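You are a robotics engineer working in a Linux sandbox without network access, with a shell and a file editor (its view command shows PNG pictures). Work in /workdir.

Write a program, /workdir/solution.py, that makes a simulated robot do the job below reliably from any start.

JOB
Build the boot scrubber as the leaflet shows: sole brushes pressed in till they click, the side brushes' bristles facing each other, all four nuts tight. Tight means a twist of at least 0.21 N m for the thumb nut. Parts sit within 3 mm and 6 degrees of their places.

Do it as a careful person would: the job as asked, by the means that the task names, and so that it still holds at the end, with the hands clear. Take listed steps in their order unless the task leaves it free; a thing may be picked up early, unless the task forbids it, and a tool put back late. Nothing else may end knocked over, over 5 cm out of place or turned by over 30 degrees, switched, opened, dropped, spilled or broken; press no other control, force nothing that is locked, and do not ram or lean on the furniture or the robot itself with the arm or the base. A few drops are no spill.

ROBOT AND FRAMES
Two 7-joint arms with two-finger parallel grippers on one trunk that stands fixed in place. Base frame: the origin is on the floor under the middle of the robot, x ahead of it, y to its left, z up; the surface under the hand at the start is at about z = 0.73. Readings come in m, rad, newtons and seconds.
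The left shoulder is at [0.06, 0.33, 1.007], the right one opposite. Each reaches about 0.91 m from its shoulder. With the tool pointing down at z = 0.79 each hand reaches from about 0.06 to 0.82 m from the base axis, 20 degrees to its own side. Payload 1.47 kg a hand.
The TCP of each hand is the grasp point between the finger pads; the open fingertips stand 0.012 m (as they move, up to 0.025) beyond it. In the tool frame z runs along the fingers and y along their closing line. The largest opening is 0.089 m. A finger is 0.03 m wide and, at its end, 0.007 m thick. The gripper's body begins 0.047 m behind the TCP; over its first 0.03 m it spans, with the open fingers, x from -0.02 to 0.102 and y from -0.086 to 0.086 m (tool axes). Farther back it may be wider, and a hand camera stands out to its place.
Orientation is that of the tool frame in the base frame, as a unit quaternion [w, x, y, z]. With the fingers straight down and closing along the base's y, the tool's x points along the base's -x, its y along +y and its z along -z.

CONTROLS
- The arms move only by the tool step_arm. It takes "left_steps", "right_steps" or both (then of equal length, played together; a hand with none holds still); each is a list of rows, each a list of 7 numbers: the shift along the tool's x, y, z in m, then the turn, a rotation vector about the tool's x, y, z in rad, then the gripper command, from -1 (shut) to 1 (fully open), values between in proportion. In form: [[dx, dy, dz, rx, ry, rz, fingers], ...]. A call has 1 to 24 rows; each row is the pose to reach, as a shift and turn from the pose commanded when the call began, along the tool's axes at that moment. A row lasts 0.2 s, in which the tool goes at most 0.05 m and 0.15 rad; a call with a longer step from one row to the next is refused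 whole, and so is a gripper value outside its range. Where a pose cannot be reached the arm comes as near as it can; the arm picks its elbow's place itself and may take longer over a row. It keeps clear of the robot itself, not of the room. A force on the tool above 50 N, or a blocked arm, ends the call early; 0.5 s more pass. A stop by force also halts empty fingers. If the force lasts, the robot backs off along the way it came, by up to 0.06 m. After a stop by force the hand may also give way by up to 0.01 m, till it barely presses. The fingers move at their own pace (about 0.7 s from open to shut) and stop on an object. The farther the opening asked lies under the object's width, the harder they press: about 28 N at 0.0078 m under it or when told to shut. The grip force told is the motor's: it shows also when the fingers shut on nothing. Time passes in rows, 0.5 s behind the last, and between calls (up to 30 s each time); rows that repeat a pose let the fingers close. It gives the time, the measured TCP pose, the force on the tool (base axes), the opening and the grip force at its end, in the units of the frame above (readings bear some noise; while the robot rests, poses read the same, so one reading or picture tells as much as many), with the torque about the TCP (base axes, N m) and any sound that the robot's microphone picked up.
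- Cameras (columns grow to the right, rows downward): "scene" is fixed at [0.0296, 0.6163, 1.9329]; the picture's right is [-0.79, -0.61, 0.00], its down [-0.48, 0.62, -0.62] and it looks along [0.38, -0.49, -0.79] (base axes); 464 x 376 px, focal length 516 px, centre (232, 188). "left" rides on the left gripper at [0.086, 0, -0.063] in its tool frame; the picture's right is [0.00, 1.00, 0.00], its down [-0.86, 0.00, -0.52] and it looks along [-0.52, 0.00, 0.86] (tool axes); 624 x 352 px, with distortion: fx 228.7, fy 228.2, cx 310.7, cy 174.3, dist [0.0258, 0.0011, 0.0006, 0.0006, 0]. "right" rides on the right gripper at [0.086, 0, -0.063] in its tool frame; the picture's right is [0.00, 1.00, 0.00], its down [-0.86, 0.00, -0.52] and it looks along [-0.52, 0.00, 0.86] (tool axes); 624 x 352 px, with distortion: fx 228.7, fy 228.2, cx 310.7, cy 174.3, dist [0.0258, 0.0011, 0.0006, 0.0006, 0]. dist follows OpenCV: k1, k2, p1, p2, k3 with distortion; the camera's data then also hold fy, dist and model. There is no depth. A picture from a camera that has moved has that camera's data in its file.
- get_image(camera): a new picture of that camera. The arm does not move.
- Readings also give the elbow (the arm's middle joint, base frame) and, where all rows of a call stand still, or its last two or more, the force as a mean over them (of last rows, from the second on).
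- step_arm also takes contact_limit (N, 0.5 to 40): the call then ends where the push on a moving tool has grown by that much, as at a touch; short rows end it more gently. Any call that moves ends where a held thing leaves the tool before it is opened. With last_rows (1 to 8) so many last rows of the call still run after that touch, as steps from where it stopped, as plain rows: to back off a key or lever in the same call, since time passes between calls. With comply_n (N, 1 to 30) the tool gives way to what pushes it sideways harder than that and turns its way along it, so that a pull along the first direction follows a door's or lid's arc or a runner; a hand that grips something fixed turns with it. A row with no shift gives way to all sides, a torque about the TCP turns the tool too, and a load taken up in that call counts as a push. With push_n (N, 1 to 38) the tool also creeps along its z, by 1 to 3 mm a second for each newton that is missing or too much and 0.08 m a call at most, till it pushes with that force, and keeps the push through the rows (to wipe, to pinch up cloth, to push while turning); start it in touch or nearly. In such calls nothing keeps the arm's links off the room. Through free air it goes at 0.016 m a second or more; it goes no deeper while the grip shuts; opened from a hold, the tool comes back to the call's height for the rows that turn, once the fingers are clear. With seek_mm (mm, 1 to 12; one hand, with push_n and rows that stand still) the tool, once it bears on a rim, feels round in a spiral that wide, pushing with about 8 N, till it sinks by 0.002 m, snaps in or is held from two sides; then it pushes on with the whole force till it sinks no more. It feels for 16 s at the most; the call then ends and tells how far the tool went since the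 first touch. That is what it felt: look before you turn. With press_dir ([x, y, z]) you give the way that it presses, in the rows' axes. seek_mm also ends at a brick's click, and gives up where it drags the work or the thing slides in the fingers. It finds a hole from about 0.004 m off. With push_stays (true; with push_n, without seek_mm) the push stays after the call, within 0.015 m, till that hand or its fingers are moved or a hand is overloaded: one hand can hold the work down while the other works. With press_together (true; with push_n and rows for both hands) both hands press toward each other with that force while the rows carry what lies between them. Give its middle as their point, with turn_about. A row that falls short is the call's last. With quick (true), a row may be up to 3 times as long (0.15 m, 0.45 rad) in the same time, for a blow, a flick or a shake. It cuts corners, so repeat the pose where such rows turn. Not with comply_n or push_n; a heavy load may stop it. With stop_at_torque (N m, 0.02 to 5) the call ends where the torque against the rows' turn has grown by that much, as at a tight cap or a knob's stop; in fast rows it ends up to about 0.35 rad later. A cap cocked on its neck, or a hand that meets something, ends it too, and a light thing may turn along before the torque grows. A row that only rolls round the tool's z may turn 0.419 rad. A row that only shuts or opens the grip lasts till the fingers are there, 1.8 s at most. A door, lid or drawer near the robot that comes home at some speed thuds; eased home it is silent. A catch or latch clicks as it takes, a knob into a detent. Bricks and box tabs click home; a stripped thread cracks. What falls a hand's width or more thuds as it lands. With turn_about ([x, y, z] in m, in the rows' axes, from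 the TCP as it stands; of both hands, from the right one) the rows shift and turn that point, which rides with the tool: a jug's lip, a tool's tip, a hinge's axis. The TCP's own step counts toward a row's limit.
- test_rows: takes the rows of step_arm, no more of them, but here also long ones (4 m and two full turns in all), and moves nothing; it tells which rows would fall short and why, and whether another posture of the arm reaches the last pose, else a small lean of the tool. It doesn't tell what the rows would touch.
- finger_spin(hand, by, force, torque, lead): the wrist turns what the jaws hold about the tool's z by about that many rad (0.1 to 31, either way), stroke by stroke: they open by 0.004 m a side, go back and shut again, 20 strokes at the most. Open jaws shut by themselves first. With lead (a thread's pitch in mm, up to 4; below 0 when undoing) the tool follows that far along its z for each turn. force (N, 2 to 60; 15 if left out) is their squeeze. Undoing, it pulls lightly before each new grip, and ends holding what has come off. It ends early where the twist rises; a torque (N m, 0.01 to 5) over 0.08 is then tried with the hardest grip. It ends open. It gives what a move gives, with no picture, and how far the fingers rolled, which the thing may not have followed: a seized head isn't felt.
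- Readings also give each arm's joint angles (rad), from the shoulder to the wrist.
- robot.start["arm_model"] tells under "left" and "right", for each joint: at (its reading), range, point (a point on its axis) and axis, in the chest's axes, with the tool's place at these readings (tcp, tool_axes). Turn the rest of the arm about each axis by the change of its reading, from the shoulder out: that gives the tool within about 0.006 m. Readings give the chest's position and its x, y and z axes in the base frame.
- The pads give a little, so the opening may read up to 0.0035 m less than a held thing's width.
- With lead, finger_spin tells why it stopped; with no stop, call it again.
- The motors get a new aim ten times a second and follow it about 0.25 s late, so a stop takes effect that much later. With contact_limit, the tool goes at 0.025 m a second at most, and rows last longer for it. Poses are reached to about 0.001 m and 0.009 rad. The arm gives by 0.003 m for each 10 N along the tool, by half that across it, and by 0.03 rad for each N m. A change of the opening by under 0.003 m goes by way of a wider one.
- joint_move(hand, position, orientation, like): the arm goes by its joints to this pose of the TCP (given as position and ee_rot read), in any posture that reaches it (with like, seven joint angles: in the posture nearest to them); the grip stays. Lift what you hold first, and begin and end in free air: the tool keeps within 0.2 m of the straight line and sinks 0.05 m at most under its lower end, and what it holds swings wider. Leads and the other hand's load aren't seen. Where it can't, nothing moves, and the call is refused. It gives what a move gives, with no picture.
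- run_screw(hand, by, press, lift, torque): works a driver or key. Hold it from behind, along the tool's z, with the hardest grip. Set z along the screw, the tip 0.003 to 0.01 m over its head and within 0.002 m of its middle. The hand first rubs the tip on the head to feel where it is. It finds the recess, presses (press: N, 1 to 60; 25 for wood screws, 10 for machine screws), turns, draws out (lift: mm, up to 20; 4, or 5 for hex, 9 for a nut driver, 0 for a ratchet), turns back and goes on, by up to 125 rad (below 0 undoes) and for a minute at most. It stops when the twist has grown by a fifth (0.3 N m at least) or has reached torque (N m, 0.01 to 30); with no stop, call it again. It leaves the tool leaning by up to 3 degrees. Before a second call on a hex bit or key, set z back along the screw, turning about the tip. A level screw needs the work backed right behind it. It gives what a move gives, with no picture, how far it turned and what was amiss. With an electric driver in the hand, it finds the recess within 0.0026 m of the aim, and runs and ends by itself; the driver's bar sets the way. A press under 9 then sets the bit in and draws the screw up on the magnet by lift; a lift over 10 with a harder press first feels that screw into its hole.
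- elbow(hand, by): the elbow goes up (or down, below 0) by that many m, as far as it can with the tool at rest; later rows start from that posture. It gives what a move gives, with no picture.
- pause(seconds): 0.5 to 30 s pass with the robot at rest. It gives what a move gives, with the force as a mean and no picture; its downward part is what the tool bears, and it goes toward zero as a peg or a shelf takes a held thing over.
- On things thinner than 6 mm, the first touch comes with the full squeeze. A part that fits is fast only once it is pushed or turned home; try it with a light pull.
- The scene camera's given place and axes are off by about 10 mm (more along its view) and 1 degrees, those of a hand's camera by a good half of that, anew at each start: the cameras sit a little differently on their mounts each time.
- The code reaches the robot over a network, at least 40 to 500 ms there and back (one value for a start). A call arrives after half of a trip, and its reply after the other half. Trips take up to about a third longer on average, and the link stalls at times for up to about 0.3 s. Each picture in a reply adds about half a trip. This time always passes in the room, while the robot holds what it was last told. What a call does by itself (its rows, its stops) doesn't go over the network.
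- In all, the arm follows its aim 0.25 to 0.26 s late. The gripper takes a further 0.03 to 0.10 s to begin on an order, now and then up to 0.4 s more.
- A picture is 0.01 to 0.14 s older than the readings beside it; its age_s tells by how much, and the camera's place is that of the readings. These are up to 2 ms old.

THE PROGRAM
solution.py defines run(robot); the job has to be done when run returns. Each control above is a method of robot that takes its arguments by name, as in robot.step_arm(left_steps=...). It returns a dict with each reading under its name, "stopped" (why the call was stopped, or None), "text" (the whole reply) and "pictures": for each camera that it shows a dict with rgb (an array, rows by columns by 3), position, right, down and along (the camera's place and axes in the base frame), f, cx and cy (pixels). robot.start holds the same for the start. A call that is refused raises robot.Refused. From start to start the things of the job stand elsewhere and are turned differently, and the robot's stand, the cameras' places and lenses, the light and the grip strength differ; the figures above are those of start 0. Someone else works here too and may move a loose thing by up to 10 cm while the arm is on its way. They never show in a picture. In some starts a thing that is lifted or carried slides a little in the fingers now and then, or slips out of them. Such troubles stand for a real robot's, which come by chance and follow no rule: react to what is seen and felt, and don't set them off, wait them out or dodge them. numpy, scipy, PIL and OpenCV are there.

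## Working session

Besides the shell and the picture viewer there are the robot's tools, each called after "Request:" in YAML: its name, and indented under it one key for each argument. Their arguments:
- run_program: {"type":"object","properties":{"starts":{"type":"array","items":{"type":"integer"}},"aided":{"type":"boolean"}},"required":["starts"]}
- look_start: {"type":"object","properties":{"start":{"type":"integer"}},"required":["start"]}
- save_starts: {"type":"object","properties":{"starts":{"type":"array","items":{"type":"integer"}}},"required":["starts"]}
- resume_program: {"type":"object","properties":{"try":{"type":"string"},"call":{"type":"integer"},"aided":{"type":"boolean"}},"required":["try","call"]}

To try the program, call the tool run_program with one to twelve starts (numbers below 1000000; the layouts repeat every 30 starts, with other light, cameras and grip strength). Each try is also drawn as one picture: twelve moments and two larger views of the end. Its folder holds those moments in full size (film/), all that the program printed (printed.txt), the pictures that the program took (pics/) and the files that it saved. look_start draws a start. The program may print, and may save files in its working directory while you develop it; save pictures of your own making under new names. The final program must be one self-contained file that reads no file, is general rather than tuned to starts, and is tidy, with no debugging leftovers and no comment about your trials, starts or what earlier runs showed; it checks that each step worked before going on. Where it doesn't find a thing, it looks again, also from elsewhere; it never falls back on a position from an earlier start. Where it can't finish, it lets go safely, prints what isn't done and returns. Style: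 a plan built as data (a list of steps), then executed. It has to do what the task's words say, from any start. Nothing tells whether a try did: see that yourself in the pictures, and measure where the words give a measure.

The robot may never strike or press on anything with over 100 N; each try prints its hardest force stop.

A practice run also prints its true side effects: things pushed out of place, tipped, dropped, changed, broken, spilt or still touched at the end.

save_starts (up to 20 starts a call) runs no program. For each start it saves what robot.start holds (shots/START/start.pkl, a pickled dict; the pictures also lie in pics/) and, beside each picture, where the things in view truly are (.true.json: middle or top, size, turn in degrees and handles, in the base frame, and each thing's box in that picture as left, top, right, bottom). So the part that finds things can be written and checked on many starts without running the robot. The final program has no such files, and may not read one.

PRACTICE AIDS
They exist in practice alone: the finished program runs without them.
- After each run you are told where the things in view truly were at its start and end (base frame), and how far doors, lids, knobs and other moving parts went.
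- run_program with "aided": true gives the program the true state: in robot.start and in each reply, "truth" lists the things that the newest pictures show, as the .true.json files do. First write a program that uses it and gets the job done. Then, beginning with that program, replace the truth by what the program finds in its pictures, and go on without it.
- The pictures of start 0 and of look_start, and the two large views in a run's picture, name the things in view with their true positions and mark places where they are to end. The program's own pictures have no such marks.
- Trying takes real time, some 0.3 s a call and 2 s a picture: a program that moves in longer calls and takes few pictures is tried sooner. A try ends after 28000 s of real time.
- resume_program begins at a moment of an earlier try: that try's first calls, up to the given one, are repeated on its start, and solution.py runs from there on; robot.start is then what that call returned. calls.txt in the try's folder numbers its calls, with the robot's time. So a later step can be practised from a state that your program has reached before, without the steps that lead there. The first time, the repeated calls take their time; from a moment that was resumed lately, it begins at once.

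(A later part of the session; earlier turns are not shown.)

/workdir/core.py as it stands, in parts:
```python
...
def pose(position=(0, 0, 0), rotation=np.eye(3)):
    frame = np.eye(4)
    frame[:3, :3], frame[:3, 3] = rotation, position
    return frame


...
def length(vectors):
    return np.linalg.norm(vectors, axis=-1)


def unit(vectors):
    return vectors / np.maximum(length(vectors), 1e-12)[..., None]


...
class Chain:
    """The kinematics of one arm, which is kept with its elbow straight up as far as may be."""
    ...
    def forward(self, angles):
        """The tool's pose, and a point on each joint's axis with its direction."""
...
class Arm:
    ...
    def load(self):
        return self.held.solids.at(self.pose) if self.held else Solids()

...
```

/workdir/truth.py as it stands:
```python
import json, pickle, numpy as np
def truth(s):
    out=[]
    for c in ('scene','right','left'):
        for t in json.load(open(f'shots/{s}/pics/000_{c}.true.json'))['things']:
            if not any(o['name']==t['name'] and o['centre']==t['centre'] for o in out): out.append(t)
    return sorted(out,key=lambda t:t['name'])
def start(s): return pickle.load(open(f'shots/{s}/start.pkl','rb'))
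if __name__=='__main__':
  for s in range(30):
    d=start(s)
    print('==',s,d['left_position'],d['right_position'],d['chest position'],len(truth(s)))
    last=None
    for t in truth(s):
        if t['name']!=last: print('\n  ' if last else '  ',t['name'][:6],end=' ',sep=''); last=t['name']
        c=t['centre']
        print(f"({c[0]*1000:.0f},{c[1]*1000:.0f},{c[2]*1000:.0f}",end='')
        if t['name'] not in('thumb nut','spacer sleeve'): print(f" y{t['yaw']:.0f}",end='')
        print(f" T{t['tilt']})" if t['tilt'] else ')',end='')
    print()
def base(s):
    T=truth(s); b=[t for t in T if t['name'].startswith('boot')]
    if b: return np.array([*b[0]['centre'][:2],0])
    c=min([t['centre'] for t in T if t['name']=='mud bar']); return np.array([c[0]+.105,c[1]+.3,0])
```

```bash
cd /workdir && python - <<'E'
import pickle
log=pickle.load(open('runs/023_start1060/rec.pkl','rb'))
for name,kw,rep,t in log:
    if name=='finger_spin' and rep.get('stopped'):
        print([l for l in rep['text'].split('\n') if not l.startswith(('clock','left_','right_','chest'))])
E
awk '{printf "%s:%s:%s  ", $1,$2,$4} END{print ""}' runs/027_start1090/calls.txt | tr -s ' ' '\n' | tail -175 | tr '\n' ' '; echo; cat src/dev_resume.py; cat fake.py | head -90
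```

```text
['fingers rolled: 5.829', 'strokes: 5', 'stopped: the twist at the wrist rose to the torque asked for']
['fingers rolled: 6.545', 'strokes: 4', 'stopped: the twist at the wrist rose to the torque asked for']
['fingers rolled: 6.161', 'strokes: 5', 'stopped: the twist at the wrist rose to the torque asked for']
['fingers rolled: 6.301', 'strokes: 5', 'stopped: the twist at the wrist rose to the torque asked for']
308:785.5:elbow 309:786.7:step_arm 310:786.8:get_image 311:787.8:step_arm 312:789.2:step_arm 313:791.8:step_arm 314:796.4:step_arm 315:797.4:step_arm 316:797.5:get_image 317:798.6:step_arm 318:858.8:finger_spin 319:858.9:get_image 320:860.0:step_arm 321:920.2:finger_spin 322:920.4:get_image 323:921.5:step_arm 324:963.7:finger_spin 325:963.9:get_image 326:965.2:step_arm 327:966.6:elbow 328:969.5:joint_move 329:971.5:step_arm 330:971.7:get_image 331:973.8:step_arm 332:976.2:step_arm 333:977.9:step_arm 334:981.5:step_arm 335:989.6:step_arm 336:998.1:step_arm 337:1007.7:step_arm 338:1011.8:step_arm 339:1012.7:elbow 340:1013.9:step_arm 341:1014.0:get_image 342:1015.0:step_arm 343:1016.2:step_arm 344:1019.5:step_arm 345:1036.7:step_arm 346:1037.6:step_arm 347:1039.0:step_arm 348:1039.1:get_image 349:1040.2:step_arm 350:1041.4:pause 351:1093.1:finger_spin 352:1093.2:get_image 353:1094.3:step_arm 354:1155.2:finger_spin 355:1155.3:get_image 356:1156.4:step_arm 357:1192.1:finger_spin 358:1192.2:get_image 359:1193.6:step_arm 360:1198.7:joint_move 361:1201.5:joint_move 362:1204.0:step_arm 363:1204.2:get_image 364:1206.3:step_arm 365:1208.7:step_arm 366:1209.9:step_arm 367:1212.3:step_arm 368:1220.6:step_arm 369:1229.4:step_arm 370:1230.6:step_arm 371:1230.7:get_image 372:1231.9:step_arm 373:1233.3:step_arm 374:1235.5:step_arm 375:1237.9:step_arm 376:1238.9:step_arm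 377:1239.0:get_image 378:1240.2:step_arm 379:1299.1:finger_spin 380:1299.2:get_image 381:1300.8:step_arm 382:1361.3:finger_spin 383:1361.5:get_image 384:1362.6:step_arm 385:1398.6:finger_spin 386:1398.7:get_image 387:1400.0:step_arm 388:1404.0:joint_move 389:1406.0:step_arm 390:1406.2:get_image 391:1408.3:step_arm 392:1410.7:step_arm 393:1411.9:step_arm 394:1425.3:step_arm 395:1427.0:joint_move 396:1428.2:joint_move 397:1429.9:joint_move 398:1431.0:joint_move 399:1439.9:joint_move 400:1441.1:joint_move 401:1442.4:joint_move 402:1452.5:joint_move 403:1453.6:joint_move 404:1454.9:joint_move 405:1467.0:joint_move 406:1468.1:joint_move 407:1469.5:joint_move 408:1484.6:joint_move 409:1485.7:joint_move 410:1487.1:joint_move 411:1495.5:step_arm 412:1500.9:step_arm 413:1509.4:step_arm 414:1512.4:step_arm 415:1513.7:step_arm 416:1516.7:step_arm 417:1517.7:step_arm 418:1520.0:step_arm 419:1521.2:step_arm 420:1527.9:joint_move 421:1528.0:get_image 422:1530.4:joint_move 423:1530.5:get_image 424:1535.9:joint_move 425:1536.0:get_image 426:1538.2:joint_move 427:1538.3:get_image 428:1540.5:joint_move 429:1540.6:get_image 430:1543.4:joint_move 431:1543.5:get_image 432:1547.1:joint_move 433:1547.2:get_image 434:1550.0:joint_move 435:1550.1:get_image 436:1552.9:joint_move 437:1553.0:get_image 438:1554.5:step_arm 439:1560.1:joint_move 440:1565.9:joint_move 441:1566.0:get_image 442:1567.8:joint_move 443:1568.0:get_image 444:1572.7:joint_move 445:1572.8:get_image 446:1574.8:joint_move 447:1574.9:get_image 448:1576.9:joint_move 449:1577.0:get_image 450:1579.9:joint_move 451:1584.8:joint_move 452:1586.4:step_arm 453:1586.5:get_image 454:1588.6:step_arm 455:1591.0:step_arm 456:1592.3:step_arm 457:1594.4:step_arm 458:1600.9:step_arm 459:1607.2:step_arm 460:1614.0:step_arm 461:1620.4:step_arm 462:1623.5:step_arm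 463:1624.7:step_arm 464:1624.8:get_image 465:1625.8:step_arm 466:1627.3:step_arm 467:1630.5:step_arm 468:1643.5:step_arm 469:1644.5:step_arm 470:1644.6:get_image 471:1645.7:step_arm 472:1707.4:finger_spin 473:1707.5:get_image 474:1709.2:step_arm 475:1769.3:finger_spin 476:1769.4:get_image 477:1771.0:step_arm 478:1807.7:finger_spin 479:1808.0:get_image 480:1809.3:step_arm 481:1810.3:elbow 482:1812.1:joint_move 


import base64
STATES = pickle.loads(base64.b64decode(b'gASVCiYAAAAAAABdlCh9lCiMCWFybV9tb2RlbJR9lCiMBGxlZnSUfZQojAJhdJRdlChHP+VUS7GvOhVHv9TPQfIS13NHv9FnIyTINmVHQAHkRSP2f05Hv7dp7CzkZJlHP/OHNX5nDixHwAWcghbGFSNljAVyYW5nZZRdlChdlChHwAhvRJEpiJBHQAhvRJEpiJBlXZQoR8AAMlb/wRXfR0AAedXko4MnZV2UKEfACG9EkSmIkEdACG9EkSmIkGVdlChHv6rO7g88s+VHQAlFvAGjbi9lXZQoR8AIb0SRKYiQR0AIb0SRKYiQZV2UKEe/+odp7CzkZUdACNqASWZ7X2VdlChHwAhvRJEpiJBHQAhvRJEpiJBlZYwFcG9pbnSUXZQoXZQoRz+uuFHrhR64Rz/VHrhR64UfRwAAAAAAAAAAZV2UKEc/rrhR64UeuEc/1R64UeuFH0cAAAAAAAAAAGVdlChHv4vaURnOB19HP9jTWoWHk95HP9HEMspXp4dlXZQoRz+gyylenhsJRz/Xopx3mmtRRz/SzZ6D5CWvZV2UKEc/1nUlRgqmTEc/zR64UeuFH0c/z9itq59Vm2VdlChHP9Z1JUYKpkxHP80euFHrhR9HP8/YraufVZtlXZQoRz/a3F1jiGWVRz/I+QlruYx+Rz/Dbi6xxDLKZWWMBGF4aXOUXZQoXZQoRwAAAAAAAAAARwAAAAAAAAAAR7/wAAAAAAAAZV2UKEc/48kdFOO800c/6SbpeNT99EcAAAAAAAAAAGVdlChHP9ASBbwBo25Hv8lHrhR64UhHv+5SvTw2ETRlXZQoRz/ZUYKpkwvhRz/tQsPJ7sv7R7+19v0h/y5JZV2UKEe/6zJhfBvaUUc/2Zf2K2rn1Uc/1fVZs9B8hWVdlChHP9s+qzZ6D5FHP+z0HyEtdzJHAAAAAAAAAABlXZQoR78aNuLrHEMtRwAAAAAAAAAARz/wAAAAAAAAZWWMBnNsaWRlc5RdlCiJiYmJiYmJZYwDdGNwlF2UKEc/2txdY4hllUc/yPkJa7mMfkc/YGJN0vGp/GWMCXRvb2xfYXhlc5RdlChdlChHv/AAAAAAAABHvzo24uscQy1Hvxo24uscQy1lXZQoR786NuLrHEMtRz/wAAAAAAAARwAAAAAAAAAAZV2UKEc/Gjbi6xxDLUcAAAAAAAAAAEe/8AAAAAAAAGVldYwFcmlnaHSUfZQoaAZdlChHP/b0XgtOEdxHv+CWZ7XxvvVHv+sdkrf+CK9HQADXHzYmLLpHv9i94/u9eyBHP/aMspXp4bFHwANZdOZb6gxlaAhdlChdlChHwAhvRJEpiJBHQAhvRJEpiJBlXZQoR8AAMlb/wRXfR0AAedXko4MnZV2UKEfACG9EkSmIkEdACG9EkSmIkGVdlChHv6rO7g88s+VHQAlFvAGjbi9lXZQoR8AIb0SRKYiQR0AIb0SRKYiQZV2UKEe/+odp7CzkZUdACNqASWZ7X2VdlChHwAhvRJEpiJBHQAhvRJEpiJBlZWgRXZQoXZQoRz+uuFHrhR64R7/VHrhR64UfRwAAAAAAAAAAZV2UKEc/rrhR64UeuEe/1R64UeuFH0cAAAAAAAAAAGVdlChHP6SiM5wOvuBHv95SvTw2ETRHP9BJul41P31lXZQoRz+1WbPQfIS2R7/cv7FbVz6rRz/RY4hllK9PZV2UKEc/11qFh5PdmEe/zrhR64UeuEc/0mtQsPJ7s2VdlChHP9dahYeT3ZhHv864UeuFHrhHP9JrULDye7NlXZQoRz/bAgxJul41R7/ISBbwBo25Rz/IbCJoCdSVZWVoGl2UKF2UKEcAAAAAAAAAAEcAAAAAAAAAAEc/8AAAAAAAAGVdlChHv++z0HyEtd1HP8FenhsImgJHAAAAAAAAAABlXZQoR7+xNATqSowV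R7/faURnOB1+Rz/rzGPxQSBcZV2UKEe/4ij1wo9cKUc/54RNATqSo0c/18NhE0BOpWVdlChHP+eyLQ5WBBlHP+Ti6xxDLKVHv8R+KCQLeANlXZQoR7/lKV6eGwiaRz/oANG3F1jiR79Nfb9If8uSZV2UKEc/U6kqMFUyYUe/Kjbi6xxDLUe/8AAAAAAAAGVlaCNdlCiJiYmJiYmJZWglXZQoRz/bBVMmF8G+R7/IS13MY/FBRz+k/fO2RaHLZWgnXZQoXZQoR7/wAAAAAAAARz8zqSowVTJhR79TqSowVTJhZV2UKEc/M6kqMFUyYUc/8AAAAAAAAEe/Kjbi6xxDLWVdlChHP1OpKjBVMmFHvyo24uscQy1Hv/AAAAAAAABlZXV1jA5jaGVzdCBwb3NpdGlvbpRdlChHvxo24uscQy1Hvxo24uscQy1HP/AcrAgxJulljApjaGVzdCBheGVzlF2UKF2UKEc/8AAAAAAAAEc/Ojbi6xxDLUcAAAAAAAAAAGVdlChHvzo24uscQy1HP/AAAAAAAABHAAAAAAAAAABlXZQoRwAAAAAAAAAARwAAAAAAAAAARz/wAAAAAAAAZWV1fZQojAdzdGF0aW9ulIwWbnVtcHkuX2NvcmUubXVsdGlhcnJheZSMDF9yZWNvbnN0cnVjdJSTlIwFbnVtcHmUjAduZGFycmF5lJOUSwCFlEMBYpSHlFKUKEsBSwRLBIaUaFmMBWR0eXBllJOUjAJmOJSJiIeUUpQoSwOMATyUTk5OSv////9K/////0sAdJRiiUOAf58xu///7z/8dg9fA5dAv2nbjW4FHwE+USuEu+gU4j/0dg9fA5dAP3+fMbv//+8/bH1/fwZFHD6PTPlZdyWnP476tT9ZJgG+7ZzZOOpDHL4AAAAAAADwP8C2qLwSmd+9AAAAAAAAAAAAAAAAAAAAAAAAAAAAAAAAAAAAAAAA8D+UdJRijAdsZWFmbGV0lGhYaFtLAIWUaF2HlFKUKEsBSwFLBEsEh5RoZYlDgMl3mgEvRew/OmPd/Tvhtj9I7tI2g2/dPzmUWyCO+ew/miL5UFZLtL/UelZtN9/vPyEEJ1x/IaW/LIT8Icuosj8XUZA+yo3dv6EvOqft6xy+CZkLLUNi7D8b0hM/7qLqPwAAAAAAAAAAAAAAAAAAAAAAAAAAAAAAAAAAAAAAAPA/lHSUYowEZG9uZZRdlChLAEsBSwJLA2WMBWxvb3NllF2UKCiMBHBhcnSUjAdtdWQgYmFylGhYaFtLAIWUaF2HlFKUKEsBSwRLBIaUaGWJQ4CkDJSiCHs3P2ACnqj1T9i/fteULuSZ7T+nX46rW6bkP1A0KyP9/+8/CKpBdPWsWj/LntYBhW8yPydGhLv1VqE/NHgvMT5tWr/zlpNS4ZntPydQM+71T9g/GG6Q40Vs6D8AAAAAAAAAAAAAAAAAAAAAAAAAAAAAAAAAAAAAAADwP5R0lGJoVowGc2NhbGFylJOUaGKMAmY4lImIh5RSlChLA2hmTk5OSv////9K/////0sAdJRiQwgAAACgpBjsP5SGlFKUdJQoaHWMBnNsZWV2ZZRoWGhbSwCFlGhdh5RSlChLAUsESwSGlGhliUOAVcm+u///7z8NIzgA9oVAv4pSvUjcwqg93vUmTOlg3T8OIzgA9oVAP1TJvrv//+8/EPeU455IiL1uHlsZ93zOP7NaGXUTwqi9S4/PxmdViD0AAAAAAADwP1ILJsd2vuc/AAAAAAAAAAAAAAAAAAAAAAAAAAAAAAAAAAAAAAAA8D+UdJRiRz/tH4t7m5R9dJQoaHVoh2hYaFtLAIWUaF2HlFKUKEsBSwRLBIaUaGWJQ4A8wCS7///vP3YdqI+QmEC/gX8OeEKzpz3CIaGPclDVP3gdqI+QmEA/OsAku///7z+BGX+z6wh1PZF+38MHKMs/Ii8Xr5mzp73HyrNTVvB0vQEAAAAAAPA/nIKZ9Chc5z8AAAAAAAAAAAAAAAAAAAAAAAAAAAAAAAAAAAAAAADwP5R0lGJHP+0Pi8eunG50lChodWiHaFhoW0sAhZRoXYeUUpQoSwFLBEsEhpRoZYlDgB3G3CekIY4/xH06i/T477+WvBHK+tijvx2Kr5G2L+I/CDRcZaqw1r/fmrBUnzqlv3zZDaRX5O0/ykpYIylewz8WaP297ertv/vZoXhf4j48FUvsQ6q11r8QfxunB4roPwAAAAAAAAAAAAAAAAAAAAAAAAAAAAAAAAAAAAAAAPA/lHSUYkc/5XcyEQiEbnSUKGh1aIdoWGhbSwCFlGhdh5RSlChLAUsESwSGlGhliUOAFvfT8mWLqz3t+dm3j+Tvv3N84u1o77Q/qtv5Wr7N4z/NZov5V8/cPXV84u1o77Q/6/nZt4/k7z/p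QP2oZOrOP/7//////++/uvIBTEs1kb1Z7jazuP7cPd7GTUxiEOg/AAAAAAAAAAAAAAAAAAAAAAAAAAAAAAAAAAAAAAAA8D+UdJRiRz/n5gujtcQadJQoaHWMCnNpZGUgYnJ1c2iUaFhoW0sAhZRoXYeUUpQoSwFLBEsEhpRoZYlDgJ9YKZuHc0w/OoqhNf//7z+jx5+f7NHRvVI2JLNFu+I/PYqhNf//77+zVimbh3NMPxip0ccAW7o936i8NXUPzr87B+Ma2mq6PZ4Md1N20NE9AAAAAAAA8D/J2iXKdr7nPwAAAAAAAAAAAAAAAAAAAAAAAAAAAAAAAAAAAAAAAPA/lHSUYmh+aIFDCAAAAIDgvu0/lIaUUpR0lChodWikaFhoW0sAhZRoXYeUUpQoSwFLBEsEhpRoZYlDgJ8E35rAFuS/UvkF9gya6D+gEC2/Dy6/PzQ+lzyRHOc/n1zuFTLF6L+mjRz2FULkv/+dFgbFknk/PnLxTvJ60r+eC0VFwfe0P2t/L47RIbe/pLNZsdnC7z9d1Bd8xrnnPwAAAAAAAAAAAAAAAAAAAAAAAAAAAAAAAAAAAAAAAPA/lHSUYmh+aIFDCAAAAEDl+eA/lIaUUpR0lChodYwJdGh1bWIgbnV0lGhYaFtLAIWUaF2HlFKUKEsBSwRLBIaUaGWJQ4DZvBNa6v/vP5yL69xonHI/qKWP/Iqenz1r5O9Wa0fZP5yL69xonHK/2LwTWur/7z+yEiNwWsioPZl0n/v7FLq/yMi+Sc5kn72dB+xFrdqovf///////+8//otj0Ha+5z8AAAAAAAAAAAAAAAAAAAAAAAAAAAAAAAAAAAAAAADwP5R0lGJHP+vuDGnwnDp0lChodWi5aFhoW0sAhZRoXYeUUpQoSwFLBEsEhpRoZYlDgFo5hwbE/+8/wfLDnyD6fr/mG0w1IYq+vcfEeqWFAdg/wvLDnyD6fj9ZOYcGxP/vP5BkPpi6MZc9AI4Esj++d7/Qm0D7rX6+PUUcf60QHpi9////////7z8N9A/Kdr7nPwAAAAAAAAAAAAAAAAAAAAAAAAAAAAAAAAAAAAAAAPA/lHSUYkc/6+HDrsDBmHSUKGh1aLloWGhbSwCFlGhdh5RSlChLAUsESwSGlGhliUOAKx3byf//7z/aQEBf3W49v98R3ud/vpC9SE+Dswol2z/aQEBf3W49Pyod28n//+8/hBMf0m4qtT2hxee7AjDSv/b9u+TDtJA90LsO/ekqtb0AAAAAAADwP9aBVc52vuc/AAAAAAAAAAAAAAAAAAAAAAAAAAAAAAAAAAAAAAAA8D+UdJRiRz/qaz00pUupdJQoaHVouWhYaFtLAIWUaF2HlFKUKEsBSwRLBIaUaGWJQ4CHtFx5XFTtv5dmzEX3p46/WnSvXcaT2b+1hr6wxenVP2f+4OzXGYw/eSiXCRX/7790LR2/foF4P9U7MCaOPrY/uu+gMIKU2b+KcvQurU8TPMX5RtozVe0/8rCQYqt25z8AAAAAAAAAAAAAAAAAAAAAAAAAAAAAAAAAAAAAAADwP5R0lGJHP+eUIAJIa7d0lGWMBmFzdHJheZRdlIwFY2xvY2uUR0CCFmZmZmZmjAFulEv5jARhcm1zlF2UKH2UKIwFbW91bnSUaFhoW0sAhZRoXYeUUpQoSwFLBEsEhpRoZYlDgPyN+pTi7EW/qJn2ocFQ678JyO4VV6vgv4J2iwBekbQ/U4j/DOX/7z/6E4m/+MNgPxeu+Q9s/3K/iV+T7RtAV7834PRMVZV0P3tAQ45Pq+C/7NG9wadQ6z8+5C536+awvwAAAAAAAAAAAAAAAAAAAAAAAAAAAAAAAAAAAAAAAPA/lHSUYowEYmlhc5RoWGhbSwCFlGhdh5RSlChLAUsGhZRoZYlDMB6D9Gog70i/QOi1yPKVRT/O0oXlHakVPzf0D8OW9T2/INARQQ6YHT8+AgXiCunUPpR0lGKMBGdhaW6UaFhoW0sAhZRoXYeUUpQoSwFLA4WUaGKMAmY0lImIh5RSlChLA2hmTk5OSv////9K/////0sAdJRiiUMMw4tzP553cT8ESW8/lHSUYowEaGVsZJROjARwb3NllGhYaFtLAIWUaF2HlFKUKEsBSwRLBIaUaGWJQ4AAT56Ohixnv7s135v3/++/AAAAAAAAAADnHafoSC7TP7s135v3/++/AE+ejoYsZz8AAAAAAAAAAArXo3A9Ctc/AAAAAAAAAIAAAAAAAAAAAAAAAAAAAPC/wTkjSnuD8z8AAAAAAAAAAAAAAAAAAAAAAAAAAAAAAAAAAAAAAADwP5R0lGKMA2FpbZRoWGhbSwCFlGhdh5RSlChLAUsESwSGlGhliUOAB1wUMyamkbwAAAAAAADwvwAAAAAAAAAA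MzMzMzMz0z8AAAAAAADwvwdcFDMmppE8AAAAAAAAAAAK16NwPQrXPwAAAAAAAAAAAAAAAAAAAAAAAAAAAADwv4XrUbgehfM/AAAAAAAAAAAAAAAAAAAAAAAAAAAAAAAAAAAAAAAA8D+UdJRijANnYXCURz+2tQsPJ7swjAVjbGlja5SJdX2UKGjdaFhoW0sAhZRoXYeUUpQoSwFLBEsEhpRoZYlDgHSSFrbO+kw/u9RQSw1r679CNzk68n/gvxYOs4+fmLY/XMrp76L/7z8JxcEVful2P5IN+xZqDH+/lhnAd3d3UT8uG4CJWTWDP4+g+i60f+C/bOJa7sdq6z/heoszC8axvwAAAAAAAAAAAAAAAAAAAAAAAAAAAAAAAAAAAAAAAPA/lHSUYmjkaFhoW0sAhZRoXYeUUpQoSwFLBoWUaGWJQzC+oMMqElNBP/p8VziQNzg/yR/+Qms8Fj84GdDpSRI6vzgZz2q8nRY/4Pk121THLz+UdJRiaOtoWGhbSwCFlGhdh5RSlChLAUsDhZRo8olDDCk1dj+ed3E/4aZtP5R0lGJo9k5o92hYaFtLAIWUaF2HlFKUKEsBSwRLBIaUaGWJQ4CuZ4z5I7rjv/SRzTQVeOg/RnZ/Rf8IyL9Wfa62Yn/VP2j7MYWSY+c/Wg9V5jSf5D+eWKtEacLMP2b35GGh1sy/ERBehHe90j+AQV1ivrtUP3qoecTumO6/WvW52or97z8AAAAAAAAAAAAAAAAAAAAAAAAAAAAAAAAAAAAAAADwP5R0lGJo/mhYaFtLAIWUaF2HlFKUKEsBSwRLBIaUaGWJQ4BRYM8BubHjv5Kdn1KWeeg/1zhNsFleyL8APHkEvXPVP8FUyHu+Yec/uBlGaW6d5D9wsuY0bu7MP57xwdTOycy/M7q6lc3p0j8AAAAAAAAAALoJL9Qdku6/FIQeAAAA8D8AAAAAAAAAAAAAAAAAAAAAAAAAAAAAAAAAAAAAAADwP5R0lGJqBQEAAEc/tsImgJ1JUmoGAQAAiXVldYaUfZQoaAJ9lCiMBGxlZnSUfZQojAJhdJRdlChHP+XBAOavzOJHv9Np7CzkZJlHv9DJ2dNFjNJHQAE8Rcu8K5VHv7S7GvOhTOxHP/SBbwBo24xHwAWDe0ojOcFljAVyYW5nZZRdlChdlChHwAhvRJEpiJBHQAhvRJEpiJBlXZQoR8AAMlb/wRXfR0AAedXko4MnZV2UKEfACG9EkSmIkEdACG9EkSmIkGVdlChHv6rO7g88s+VHQAlFvAGjbi9lXZQoR8AIb0SRKYiQR0AIb0SRKYiQZV2UKEe/+odp7CzkZUdACNqASWZ7X2VdlChHwAhvRJEpiJBHQAhvRJEpiJBlZYwFcG9pbnSUXZQoXZQoRz+uuFHrhR64Rz/VHrhR64UfRwAAAAAAAAAAZV2UKEc/rrhR64UeuEc/1R64UeuFH0cAAAAAAAAAAGVdlChHv4CWu5jH4oJHP9ij1wo9cKRHP9Hk92X9ittlXZQoRz+jgdfb9If9Rz/XX2/SH/LlRz/S3gDRtxdZZV2UKEc/1si0OVgQYkc/y+De0ojOcEc/0Vmz0HyEtmVdlChHP9bItDlYEGJHP8vg3tKIznBHP9FZs9B8hLZlXZQoRz/bKV6eGwiaRz/HpD/lyR0VRz/GSOinHeabZWWMBGF4aXOUXZQoXZQoRwAAAAAAAAAARwAAAAAAAAAAR7/wAAAAAAAAZV2UKEc/5B19v0h/zEc/6OLrHEMspUcAAAAAAAAAAGVdlChHP828AaNuLrJHv8gJ1JUYKplHv+6JoCdSVGFlXZQoRz/ahysCDEm6Rz/tA6+36Q/5R7+z1wo9cKPXZV2UKEe/65ckdFOO80c/2spXp4bCJ0c/0kC3gDRtxmVdlChHP9vy5I6Kcd5HP+zJhfBvaURHAAAAAAAAAABlXZQoRwAAAAAAAAAARwAAAAAAAAAARz/wAAAAAAAAZWWMBnNsaWRlc5RdlCiJiYmJiYmJZYwDdGNwlF2UKEc/2ylenhsImkc/x6Q/5ckdFUc/mOIZZSvTw2WMCXRvb2xfYXhlc5RdlChdlChHv/AAAAAAAABHvzo24uscQy1HAAAAAAAAAABlXZQoR786NuLrHEMtRz/wAAAAAAAARwAAAAAAAAAAZV2UKEcAAAAAAAAAAEcAAAAAAAAAAEe/8AAAAAAAAGVldYwFcmlnaHSUfZQoaisBAABdlChHP/WZpBX0XgtHv+RByCFsYVJHv+irS3LFGXpHQAECuU2UB4lHv9tJz1bqyGBHP/gXWOIZZSxHwANqQA+6iCdlai0BAABdlChdlChHwAhvRJEpiJBHQAhvRJEpiJBlXZQoR8AAMlb/wRXfR0AAedXko4MnZV2UKEfACG9EkSmI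kEdACG9EkSmIkGVdlChHv6rO7g88s+VHQAlFvAGjbi9lXZQoR8AIb0SRKYiQR0AIb0SRKYiQZV2UKEe/+odp7CzkZUdACNqASWZ7X2VdlChHwAhvRJEpiJBHQAhvRJEpiJBlZWo2AQAAXZQoXZQoRz+uuFHrhR64R7/VHrhR64UfRwAAAAAAAAAAZV2UKEc/rrhR64UeuEe/1R64UeuFH0cAAAAAAAAAAGVdlChHP5aHKwIMSbpHv9/xQSBbwBpHP847zTWoWHllXZQoRz+wfIS13MY/R7/ej1wo9cKPRz/Qi0OVgQYlZV2UKEc/1jOcDr7fpEe/0ZSvTw2ETUc/06D5CWu5jGVdlChHP9YznA6+36RHv9GUr08NhE1HP9Og+QlruYxlXZQoRz/Z4bCJoCdSR7/MyYXwb2lERz/K2rn1WbPQZWVqPwEAAF2UKF2UKEcAAAAAAAAAAEcAAAAAAAAAAEc/8AAAAAAAAGVdlChHv+847zTWoWJHP8wLeANG3F1HAAAAAAAAAABlXZQoR7/AlruYx+KCR7/ieGwiaAnVRz/pzTWoWHk+ZV2UKEe/4nRTjvNNakc/5pHRTjvNNkc/2mF8G9pRGmVdlChHP+gdfb9If8xHP+TuYx+KCQNHv7CWu5jH4oJlXZQoR7/k+dsi0OVgRz/oKpkwvg3tR79AYk3S8an8ZV2UKEc/QGJN0vGp/Ee/Kjbi6xxDLUe/8AAAAAAAAGVlakgBAABdlCiJiYmJiYmJZWpKAQAAXZQoRz/Z41P3ztkXR7/MyYXwb2lERz+uuFHrhR64ZWpMAQAAXZQoXZQoR7/wAAAAAAAAR78aNuLrHEMtR79AYk3S8an8ZV2UKEe/Gjbi6xxDLUc/8AAAAAAAAEe/Kjbi6xxDLWVdlChHP0BiTdLxqfxHvyo24uscQy1Hv/AAAAAAAABlZXV1aE1dlChHPxo24uscQy1HgAAAAAAAAABHP/AcQyylenhlaE9dlChdlChHP/AAAAAAAABHPzo24uscQy1HAAAAAAAAAABlXZQoR786NuLrHEMtRz/wAAAAAAAARwAAAAAAAAAAZV2UKEcAAAAAAAAAAEcAAAAAAAAAAEc/8AAAAAAAAGVldX2UKIwHc3RhdGlvbpRoWGhbSwCFlGhdh5RSlChLAUsESwSGlGhijAJmOJSJiIeUUpQoSwNoZk5OTkr/////Sv////9LAHSUYolDgPnlVq3//+8/KIa4Y/4uQr+mnasAdX4iPlePhDSXxd0/WIa4Y/4uQj/45Vat///vPw8BOa+Q+iG+r6NerhY8q7/54sX65nsivnl3bxMx/SE+AAAAAAAA8D/ABsj9/DZtPgAAAAAAAAAAAAAAAAAAAAAAAAAAAAAAAAAAAAAAAPA/lHSUYowHbGVhZmxldJRoWGhbSwCFlGhdh5RSlChLAUsBSwRLBIeUan8BAACJQ4DfYvTel0TsP9OJaQNGHLc/bIkn2eVu3T/bf75LNsbpP92gZ1m0f7S/Nh5jCY3e7z9LKZAlBlilv3jEm0ttHqa/E8LEPsqN3b96fgcGcwkgPnDy/SxDYuw/4ZR1Pu6i6j8AAAAAAAAAAAAAAAAAAAAAAAAAAAAAAAAAAAAAAADwP5R0lGKMBGRvbmWUXZQoSwBLAUsCSwNLBEsFSwZLB0sISwlLCksLSwxLDWWMBWxvb3NllF2UKIwEcGFydJSMCXRodW1iIG51dJRoWGhbSwCFlGhdh5RSlChLAUsESwSGlGp/AQAAiUOAUwaznwxxvr+ldp1LFXPvv6vgqCtSFsI/mKPXRCx34j97KmbZ5D/kv5hkv++so8c/4Is56iAQ6D92PxPX6AnDv8YSusTye+i//ixlpGYVWzwjN0Z2oJrkv15KsHMruug/AAAAAAAAAAAAAAAAAAAAAAAAAAAAAAAAAAAAAAAA8D+UdJRiRz/m4G8chM9QdJRhjAZhc3RyYXmUXZSMBWNsb2NrlEdAnGUzMzMzM2jZTU4DjARhcm1zlF2UKH2UKIwFbW91bnSUaFhoW0sAhZRoXYeUUpQoSwFLBEsEhpRqfwEAAIlDgBudbakCzms/bi7AuhqI678cdJXQM0/gv36yURGAarQ/6MXoEuf/7z+VRiKxo0RzP3p7++VK/1S/7i0WrVtEa7/4KYHcX6xsP7X3Df0dT+C/pkubxCaI6z8NiyRTjh6vvwAAAAAAAAAAAAAAAAAAAAAAAAAAAAAAAAAAAAAAAPA/lHSUYowEYmlhc5RoWGhbSwCFlGhdh5RSlChLAUsGhZRqfwEAAIlDMPSmK/o2vj2/+29UATQ4Ub80YyQdfmEhv7l8T7+xDDG/VV4vwg5K8r5uJJDeNVIBv5R0lGKMBGdhaW6UaFhoW0sAhZRoXYeUUpQoSwFLA4WU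aGKMAmY0lImIh5RSlChLA2hmTk5OSv////9K/////0sAdJRiiUMMorV7PwNRaT/IqFs/lHSUYowEaGVsZJROjARwb3NllGhYaFtLAIWUaF2HlFKUKEsBSwRLBIaUan8BAACJQ4AAcsyEgyxnv19P4Jv3/++/ANxBYT/I0L4IrBxaZDvTP7+ewDfv/++/AHLMhIMsZz/4ccyEgyxnv86I0t7gC9c/+HHMhIMsZz8A3EFhP8jQvmBP4Jv3/++/9pfdk4eF8z8AAAAAAAAAAAAAAAAAAAAAAAAAAAAAAAAAAAAAAADwP5R0lGKMA2FpbZRoWGhbSwCFlGhdh5RSlChLAUsESwSGlGp/AQAAiUOAB1wUMyamkbwAAAAAAADwvwAAAAAAAAAAMzMzMzMz0z8AAAAAAADwvwdcFDMmppE8AAAAAAAAAAAK16NwPQrXPwAAAAAAAAAAAAAAAAAAAAAAAAAAAADwv4XrUbgehfM/AAAAAAAAAAAAAAAAAAAAAAAAAAAAAAAAAAAAAAAA8D+UdJRijANnYXCURz+2wiaAnUlSjAVjbGlja5SJdX2UKGqdAQAAaFhoW0sAhZRoXYeUUpQoSwFLBEsEhpRqfwEAAIlDgLTwWmQxQW6/Swhw8OV36794uZY0bGrgvyp/oCo597U/IsC+W4n/7z9baqW/9OZfP0jXJKuHaoW/gkqztwAxYj9m/37t0m2EP09d51WAauC/n7uPBHF36z/OoBlo9YKtvwAAAAAAAAAAAAAAAAAAAAAAAAAAAAAAAAAAAAAAAPA/lHSUYmqkAQAAaFhoW0sAhZRoXYeUUpQoSwFLBoWUan8BAACJQzCAQzU5VYI6v+fozvqbHj0/h1Za3zJsKb/6TsiE5Wodv8urTBH4ity+Pxhn0j7lK7+UdJRiaqsBAABoWGhbSwCFlGhdh5RSlChLAUsDhZRqsgEAAIlDDDLlaz8wXWc/eNBiP5R0lGJqtgEAAE5qtwEAAGhYaFtLAIWUaF2HlFKUKEsBSwRLBIaUan8BAACJQ4CACUu4A+xmPxvD6Zr3/+8/AFTW97CLOz+C4seYu5bUP/vlNChulu4/gAlLuAPsZr+2ji0Nm83SP0a28/3UeNm/to4tDZvN0j8AVNb3sIs7v+IiS412lu6/WvW52or97z8AAAAAAAAAAAAAAAAAAAAAAAAAAAAAAAAAAAAAAADwP5R0lGJqvgEAAGhYaFtLAIWUaF2HlFKUKEsBSwRLBIaUan8BAACJQ4Dtb8VRWtyQvAAAAAAAAPA/FGuxS9HcdLy1cOaNN5TUP7oJL9Qdku4/B1wUMyamkTwzurqVzenSP8Z3VzFTd9m/M7q6lc3p0j8AAAAAAAAAALoJL9Qdku6/1ZOJDgAA8D8AAAAAAAAAAAAAAAAAAAAAAAAAAAAAAAAAAAAAAADwP5R0lGJqxQEAAEc/trULDye7MGrGAQAAiXVldYaUZS4='))
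def _run(robot):
    s, st = min(STATES, key=lambda e: abs(e[1]['clock'] - robot.start['clock']))
    robot.start = {**robot.start, **robot.pause(seconds=0.5), **s}; robot.log[0][2].update({k: v for k, v in robot.start.items() if k != 'pictures'})
    j = Job(robot); K = {k.name: k for k in KINDS}; un = lambda p: Part(K[p[1]], p[2], p[3])
    j.station = st['station']; j.leaflet = Solids(st['leaflet'], LEAFLET.halves, [False]); j.done = [PLAN[i] for i in st['done']]
    j.loose = [un(p) for p in st['loose']]; j.astray = [un(p) for p in st['astray']]
    for a, x in zip(j.arms, st['arms']): a.mount, a.bias, a.gain = x['mount'], x['bias'], x['gain']
    try: j.carry_out([x for x in PLAN if x not in j.done][0]); print('step done')
    except Setback as e: print(e)
"""kinematic stand-in for the robot: checks plans and routes offline"""
from off import *
import core
from truth import truth,base,start
from t_plan import parts_of
import sys
def loose_solve(chain,target,angles):
    angles=angles.copy()
    for _ in range(60):
        frame,points,axes=chain.forward(angles)
        error=np.r_[target[:3,3]-frame[:3,3],.3*turn_of(target[:3,:3]@frame[:3,:3].T)]
        if length(error)<2e-4: return angles,((angles>chain.limits[:,0])&(angles<chain.limits[:,1])).all()
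        J=np.r_[np.cross(axes,frame[:3,3]-points).T,.3*axes.T]
        st=J.T@np.linalg.solve(J@J.T+1e-4*np.eye(6),error); angles+=st*min(1,.3/np.abs(st).max())
    return angles,False
class Fake:
    class Refused(Exception): pass
    def __init__(s,n):
        s.start=start(n); s.rep=dict(s.start,text='',stopped=None); s.notes=[]; s.track=[]; s.swings=0
    def put(s,name,T,angles):
        x,y,z,w=Rotation.from_matrix(T[:3,:3]).as_quat()
        s.rep.update({name+'_position':T[:3,3].copy(),name+'_ee_rot':[w,x,y,z],name+'_joint angles':angles})
    def joint_move(s,hand,position,orientation,like):
        w,x,y,z=orientation; s.swings+=1; s.put(hand,pose(position,Rotation.from_quat([x,y,z,w]).as_matrix()),np.array(like)); return s.rep
    def pause(s,seconds): return s.rep
    def elbow(s,hand,by):
        arm=s.job.arms[hand=='right']; a=arm.angles.copy(); s.elbows=getattr(s,'elbows',0)+1
        while abs(a[2])>.01:
            b=a.copy(); b[2]-=np.clip(a[2],-.05,.05); b=arm.chain.approach(b,arm.pose,False)
            if b is None or arm.chain.room(b)<0 or abs(b-a).max()>.8: s.notes.append('elbow%.1f'%a[2]); break
            a=b
        s.put(hand,arm.pose,a); return s.rep
    def step_arm(s,left_steps=None,right_steps=None,**k):
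        name='left' if left_steps else 'right'; rows=left_steps or right_steps; arm=s.job.arms[name=='right']; a=arm.angles
        for r in rows:
            T=arm.aim@pose(r[:3],turn(r[3:6])); a,ok=loose_solve(arm.chain,T,a)
            s.track.append(T)
            if not ok: s.notes.append('short:'+s.doing+str(a.round(1))); break
        s.put(name,T,a); gap=(rows[-1][6]+1)/2*OPEN
        s.rep[name+'_finger_gap']=max(gap,arm.move.grasp.width) if arm.move and gap<.001 else gap
        return s.rep
Part.refit=lambda p,*a:Part(p.kind,p.pose,1.0)
Part.lacks_ends=lambda *a:False
class FJ(Job):
    def look(s,arm):
        import types; return types.SimpleNamespace(camera=arm.pose@CAMERA)
    def regard(s,arm,*a): return None
    def follow_station(s,v): pass
    def take(s,m):
        s.robot.width=m.grasp.width; s.robot.doing=m.part.kind.name; s.out.append('%s%s%.1f%s'%(m.part.kind.name[:2],m.arm.name[0].upper(),m.cost,'' if m.is_final else '>')); return Job.take(s,m)
    def click_in(s,arm,step,goal): arm.line(arm.tool_for(goal,0)); return True
    slide_in=click_in
    def hand_over(s,g,m): s.robot.width=m.grasp.width; s.out.append('HAND'); return Job.hand_over(s,g,m)
    def ferry(s,arm,goal):
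        k=s.robot.swings; s.robot.track=[]; Job.ferry(s,arm,goal); s.tracks.append([carry(T,arm.held.middle) for T in s.robot.track])
        if s.robot.swings>k: s.out.append('HIGH')
    def on_seat(s,*a): return 0
    def tighten(s,step,arm=None): s.rise(arm)
def layout(n,seed):
    rng=np.random.default_rng(seed); S=pose(base(n)); loose=[Part(p.kind,p.pose,1.) for p in parts_of(n)]
    if seed: loose=[Part(p.kind,twisted(p.pose,np.r_[rng.normal(0,.0007,2),0,0,0,rng.normal(0,.01)],p.middle),1.) for p in loose]
    from t_plan import LF
    K={13:(.769,.035,-84),14:(.756,-.006,-97),15:(.819,.015,-89),16:(.861,-.022,-90),19:(.821,-.105,-103),21:(.745,.044,-85),23:(.78,-.005,-90),25:(.92,.044,-92),28:(.82,-.072,-100)}
    if n in LF: return S,loose,LEAFLET.at(S@leaflet_frame(*LF[n]))
    if n in K:
        yaw=np.radians(K[n][2]+90); return S,loose,LEAFLET.at(leaflet_frame(*(K[n][:2]-.092*np.array([np.cos(yaw),np.sin(yaw)])),yaw))
    while True:
        L=LEAFLET.at(S@leaflet_frame(rng.uniform(.186,.218),rng.uniform(-.07,.07),rng.uniform(-.15,.18)))
        if min(clearance(L,carry(p.pose,p.kind.skin)) for p in loose)>.02: return S,loose,L
def trial(n,seed,cls=FJ):
    r=Fake(n); j=cls(r); r.job=j; j.out=[]; j.tracks=[]; r.width=0; r.doing='tour'; t=time.time()
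    j.station,j.loose,j.leaflet=layout(n,seed)
    for a in j.arms:
        j.circle(a,j.station[:3,3]); j.tour(a)
    try:
        for step in PLAN:
            for _ in range(4):
                if j.advance(step): j.done.append(step); break
            else: j.out.append('LOOP'); break
        j.leave()
    except Setback as e: j.out.append('FAIL(%s)'%e)
    j.summary='%d/%d %s %s sw%d el%d %.0fs'%(n,seed,' '.join(j.out).replace('> ','>'),set(r.notes) or '',r.swings,getattr(r,'elbows',0),time.time()-t)
    return j
if __name__=='__main__':
    for a in sys.argv[1:]:
        n,seed=map(int,(a+'/0').split('/')[:2]); print(trial(n,seed).summary,flush=True)
```

View /workdir/runs/027_start1090/film.png

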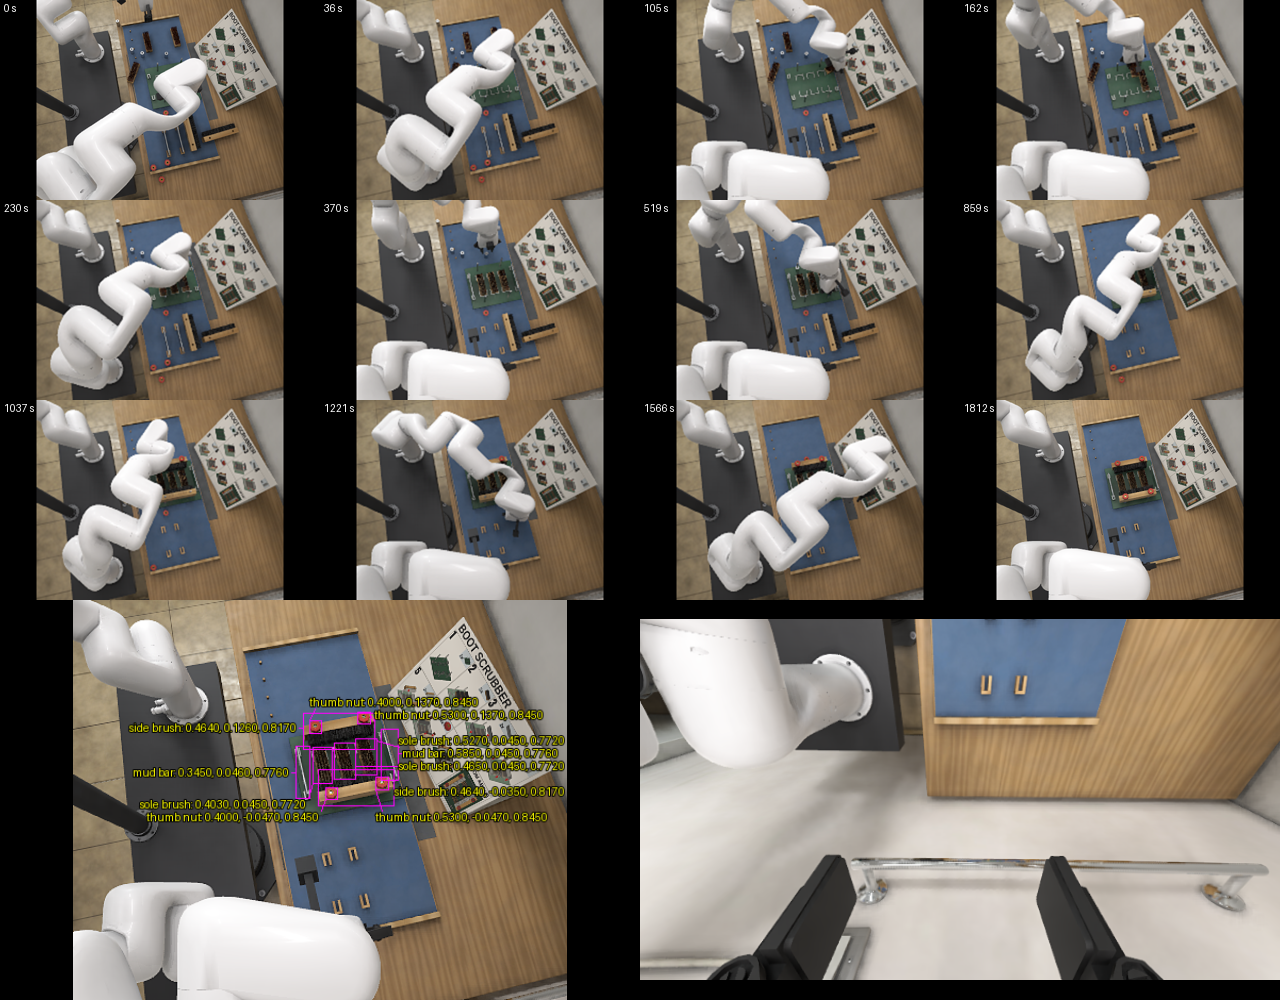

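```bash
cd /workdir && export OMP_NUM_THREADS=1 OPENBLAS_NUM_THREADS=1 && (timeout 100 python fake.py 10 > f0.txt 2>&1 &) ; timeout 90 python - <<'E'
import pickle,glob,collections,re
c=collections.Counter(); where=collections.defaultdict(collections.Counter)
for f in sorted(glob.glob('runs/02[0-5]_*/rec.pkl')):
    log=pickle.load(open(f,'rb'))
    for name,kw,rep,t in log:
        if 'refused' in rep:
            k=(name,re.sub(r'[-\d.]+','#',rep['refused'])[:260]); c[k]+=1; where[k][f.split('/')[1]]+=1
for k,v in c.most_common(): print(v,k,dict(where[k]))
E
cat f0.txt; awk '{printf "%s:%s:%s ", $1,$2,$4}' runs/027_start1097/calls.txt | tr -s ' ' '\n' | sed -n 440,520p | tr '\n' ' '; ls runs/027_start1090/pics | grep png | tail -26 | tr '\n' ' '
```

```text
10 ('joint_move', 'it found no way there; nothing moved') {'023_start1060': 2, '023_start1067': 6, '025_start243': 1, '025_start254': 1}
440:1359.3:step_arm 441:1361.4:step_arm 442:1366.0:joint_move 443:1371.0:joint_move 444:1371.1:get_image 445:1372.9:joint_move 446:1373.0:get_image 447:1377.7:joint_move 448:1377.7:get_image 449:1379.5:joint_move 450:1379.6:get_image 451:1381.3:joint_move 452:1381.4:get_image 453:1383.9:joint_move 454:1384.1:get_image 455:1386.8:joint_move 456:1386.8:get_image 457:1389.5:joint_move 458:1389.6:get_image 459:1392.3:joint_move 460:1392.3:get_image 461:1393.9:step_arm 462:1399.4:joint_move 463:1404.5:joint_move 464:1404.5:get_image 465:1406.2:joint_move 466:1406.2:get_image 467:1410.9:joint_move 468:1411.0:get_image 469:1412.7:joint_move 470:1412.8:get_image 471:1414.5:joint_move 472:1414.6:get_image 473:1417.7:joint_move 474:1419.3:step_arm 475:1419.3:get_image 476:1421.3:step_arm 477:1423.7:step_arm 478:1424.8:step_arm 479:1426.7:step_arm 480:1432.8:step_arm 481:1439.7:step_arm 482:1446.1:step_arm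 483:1454.7:step_arm 484:1458.3:step_arm 485:1459.2:elbow 486:1460.3:step_arm 487:1460.4:get_image 488:1461.5:step_arm 489:1462.8:step_arm 490:1464.9:step_arm 491:1469.0:step_arm 492:1469.9:step_arm 493:1470.0:get_image 494:1471.0:step_arm 495:1531.0:finger_spin 496:1531.1:get_image 497:1532.1:step_arm 498:1592.7:finger_spin 499:1592.8:get_image 500:1593.8:step_arm 501:1629.3:finger_spin 502:1629.4:get_image 503:1630.6:step_arm 504:1636.0:joint_move 505:1638.3:joint_move 506:1639.9:step_arm 507:1639.9:get_image 508:1641.9:step_arm 509:1644.4:step_arm 510:1645.5:step_arm 511:1658.4:step_arm 512:1663.7:step_arm 513:1670.5:step_arm 514:1677.1:step_arm 515:1682.5:step_arm 516:1683.2:step_arm 517:1684.3:step_arm 518:1687.7:step_arm 519:1688.7:step_arm 520:1690.8:step_arm 425_left.png 431_left.png 435_left.png 438_left.png 442_left.png 446_left.png 508_left.png 510_left.png 512_left.png 514_left.png 516_left.png 518_left.png 520_left.png 522_left.png 524_left.png 529_right.png 531_right.png 533_right.png 535_right.png 537_right.png 541_left.png 552_left.png 558_left.png 562_left.png 565_left.png 569_left.png 
```

```bash
cd /workdir && export OMP_NUM_THREADS=1 OPENBLAS_NUM_THREADS=1 && timeout 90 python - <<'E'
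import pickle,numpy as np,json
from core import *
np.set_printoptions(suppress=True,linewidth=200,precision=2)
for r in ('023_start1060','023_start1067','025_start243','025_start254'):
    log=pickle.load(open(f'runs/{r}/rec.pkl','rb')); last=None; note=''; n=0
    st=log[0][2]
    for name,kw,rep,t in log:
        if name=='note': note=kw[0]; continue
        n+=1
        if 'refused' in rep:
            h=kw['hand']; ch=Chain(st['arm_model'][h],pose(st['chest position'],np.transpose(st['chest axes'])))
            a,b=np.array(last[h+'_joint angles']),np.array(kw['like'])
            P=np.array([ch.forward(x)[0][:3,3] for x in np.linspace(a,b,30)]); d=unit(P[-1]-P[0]); off=length(np.cross(P-P[0],d)).max()
            print(r,n,note,h,np.array(last[h+'_position']),a,'->',np.array(kw['position']),b,'off %.2f sink %.3f'%(off,min(P[0,2],P[-1,2])-P[:,2].min()))
        elif 'left_position' in rep: last=rep
for f in ('442_left','446_left','508_left','541_left'):
    j=json.load(open(f'runs/027_start1090/pics/{f}.json')); print(f,{k:np.round(v,3) for k,v in j.items() if k in('position','right','down','along')})
E
sleep 20; cat f0.txt
```

```text
023_start1060 437 >bring left [ 0.27 -0.36  0.91] [ 1.36  0.56 -0.08  1.7   1.13  0.24 -1.28] -> [ 0.28 -0.07  0.91] [ 1.14 -0.19  0.    2.59 -1.49  0.43  1.93] off 0.01 sink 0.000
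023_start1060 439 >bring left [ 0.27 -0.36  0.97] [ 1.3   0.46 -0.03  1.71  0.84  0.29 -1.01] -> [ 0.28 -0.07  0.91] [ 1.14 -0.19  0.    2.59 -1.49  0.43  1.93] off 0.00 sink 0.000
023_start1067 399 >take left [0.3  0.36 1.22] [-0.13 -0.62  0.    1.84  0.    1.92 -1.7 ] -> [ 0.22 -0.17  0.9 ] [ 1.63  0.3   0.    2.1  -1.23  1.16  2.31] off 0.18 sink 0.000
023_start1067 401 >take left [0.3  0.36 1.22] [-0.13 -0.62  0.    1.84  0.    1.92 -1.7 ] -> [ 0.22 -0.17  0.9 ] [ 1.63  0.3   0.    2.1  -1.23  1.16  2.31] off 0.18 sink 0.000
023_start1067 402 >take left [0.3  0.36 1.22] [-0.13 -0.62  0.    1.84  0.    1.92 -1.7 ] -> [ 0.22 -0.17  0.96] [ 1.64  0.19  0.    2.08 -1.18  1.21  2.18] off 0.17 sink 0.000
023_start1067 404 >take left [0.3  0.36 1.22] [-0.13 -0.62  0.    1.84  0.    1.92 -1.7 ] -> [ 0.22 -0.17  0.96] [ 1.64  0.19  0.    2.08 -1.18  1.21  2.18] off 0.17 sink 0.000
023_start1067 406 >take left [0.35 0.27 1.22] [ 0.18 -0.47  0.01  1.74  0.    1.87 -1.39] -> [ 0.22 -0.17  0.9 ] [ 1.63  0.3   0.    2.1  -1.23  1.16  2.31] off 0.13 sink 0.000
023_start1067 408 >take left [ 0.27 -0.09  0.94] [ 1.25 -0.01  0.23  2.4  -1.32  1.07  2.27] -> [ 0.22 -0.17  0.9 ] [ 1.63  0.3   0.    2.1  -1.23  1.16  2.31] off 0.00 sink 0.000
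025_start243 297 >take left [0.3  0.36 1.22] [-0.14 -0.63  0.01  1.84  0.    1.92 -1.7 ] -> [0.56 0.04 0.9 ] [ 0.57  0.22  0.    2.11 -0.64  0.45  1.1 ] off 0.13 sink 0.000
025_start254 373 >tour right [ 0.43 -0.09  0.91] [ 0.61 -0.23  0.01  2.62 -0.91  0.41 -1.74] -> [ 0.3  -0.36  1.22] [-0.13 -0.62  0.    1.84  0.    1.92 -1.7 ] off 0.13 sink 0.000
442_left {'position': array([ 0.59, -0.11,  0.93]), 'right': array([-0.77, -0.64,  0.  ]), 'down': array([-0.55,  0.66,  0.51]), 'along': array([-0.33,  0.39, -0.86])}
446_left {'position': array([ 0.27, -0.29,  0.91]), 'right': array([-1.  , -0.01, -0.  ]), 'down': array([-0.  ,  0.9 , -0.44]), 'along': array([ 0.  , -0.44, -0.9 ])}
508_left {'position': array([0.53, 0.25, 1.09]), 'right': array([ 0.76,  0.65, -0.  ]), 'down': array([ 0.63, -0.74,  0.24]), 'along': array([ 0.15, -0.19, -0.97])}
541_left {'position': array([0.47, 0.28, 0.91]), 'right': array([ 1., -0., -0.]), 'down': array([-0.  , -0.86,  0.52]), 'along': array([-0.  , -0.52, -0.86])}
10/0 soL0.6 soL0.6 soR0.2 muR0.2 muR0.2 slL0.5 slL0.5 slL1.2 slL1.2 siR0.2 siR0.2 thR0.3 thR0.2 thL0.9 thL2.6>HIGH thL0.0  sw51 el12 45s
```

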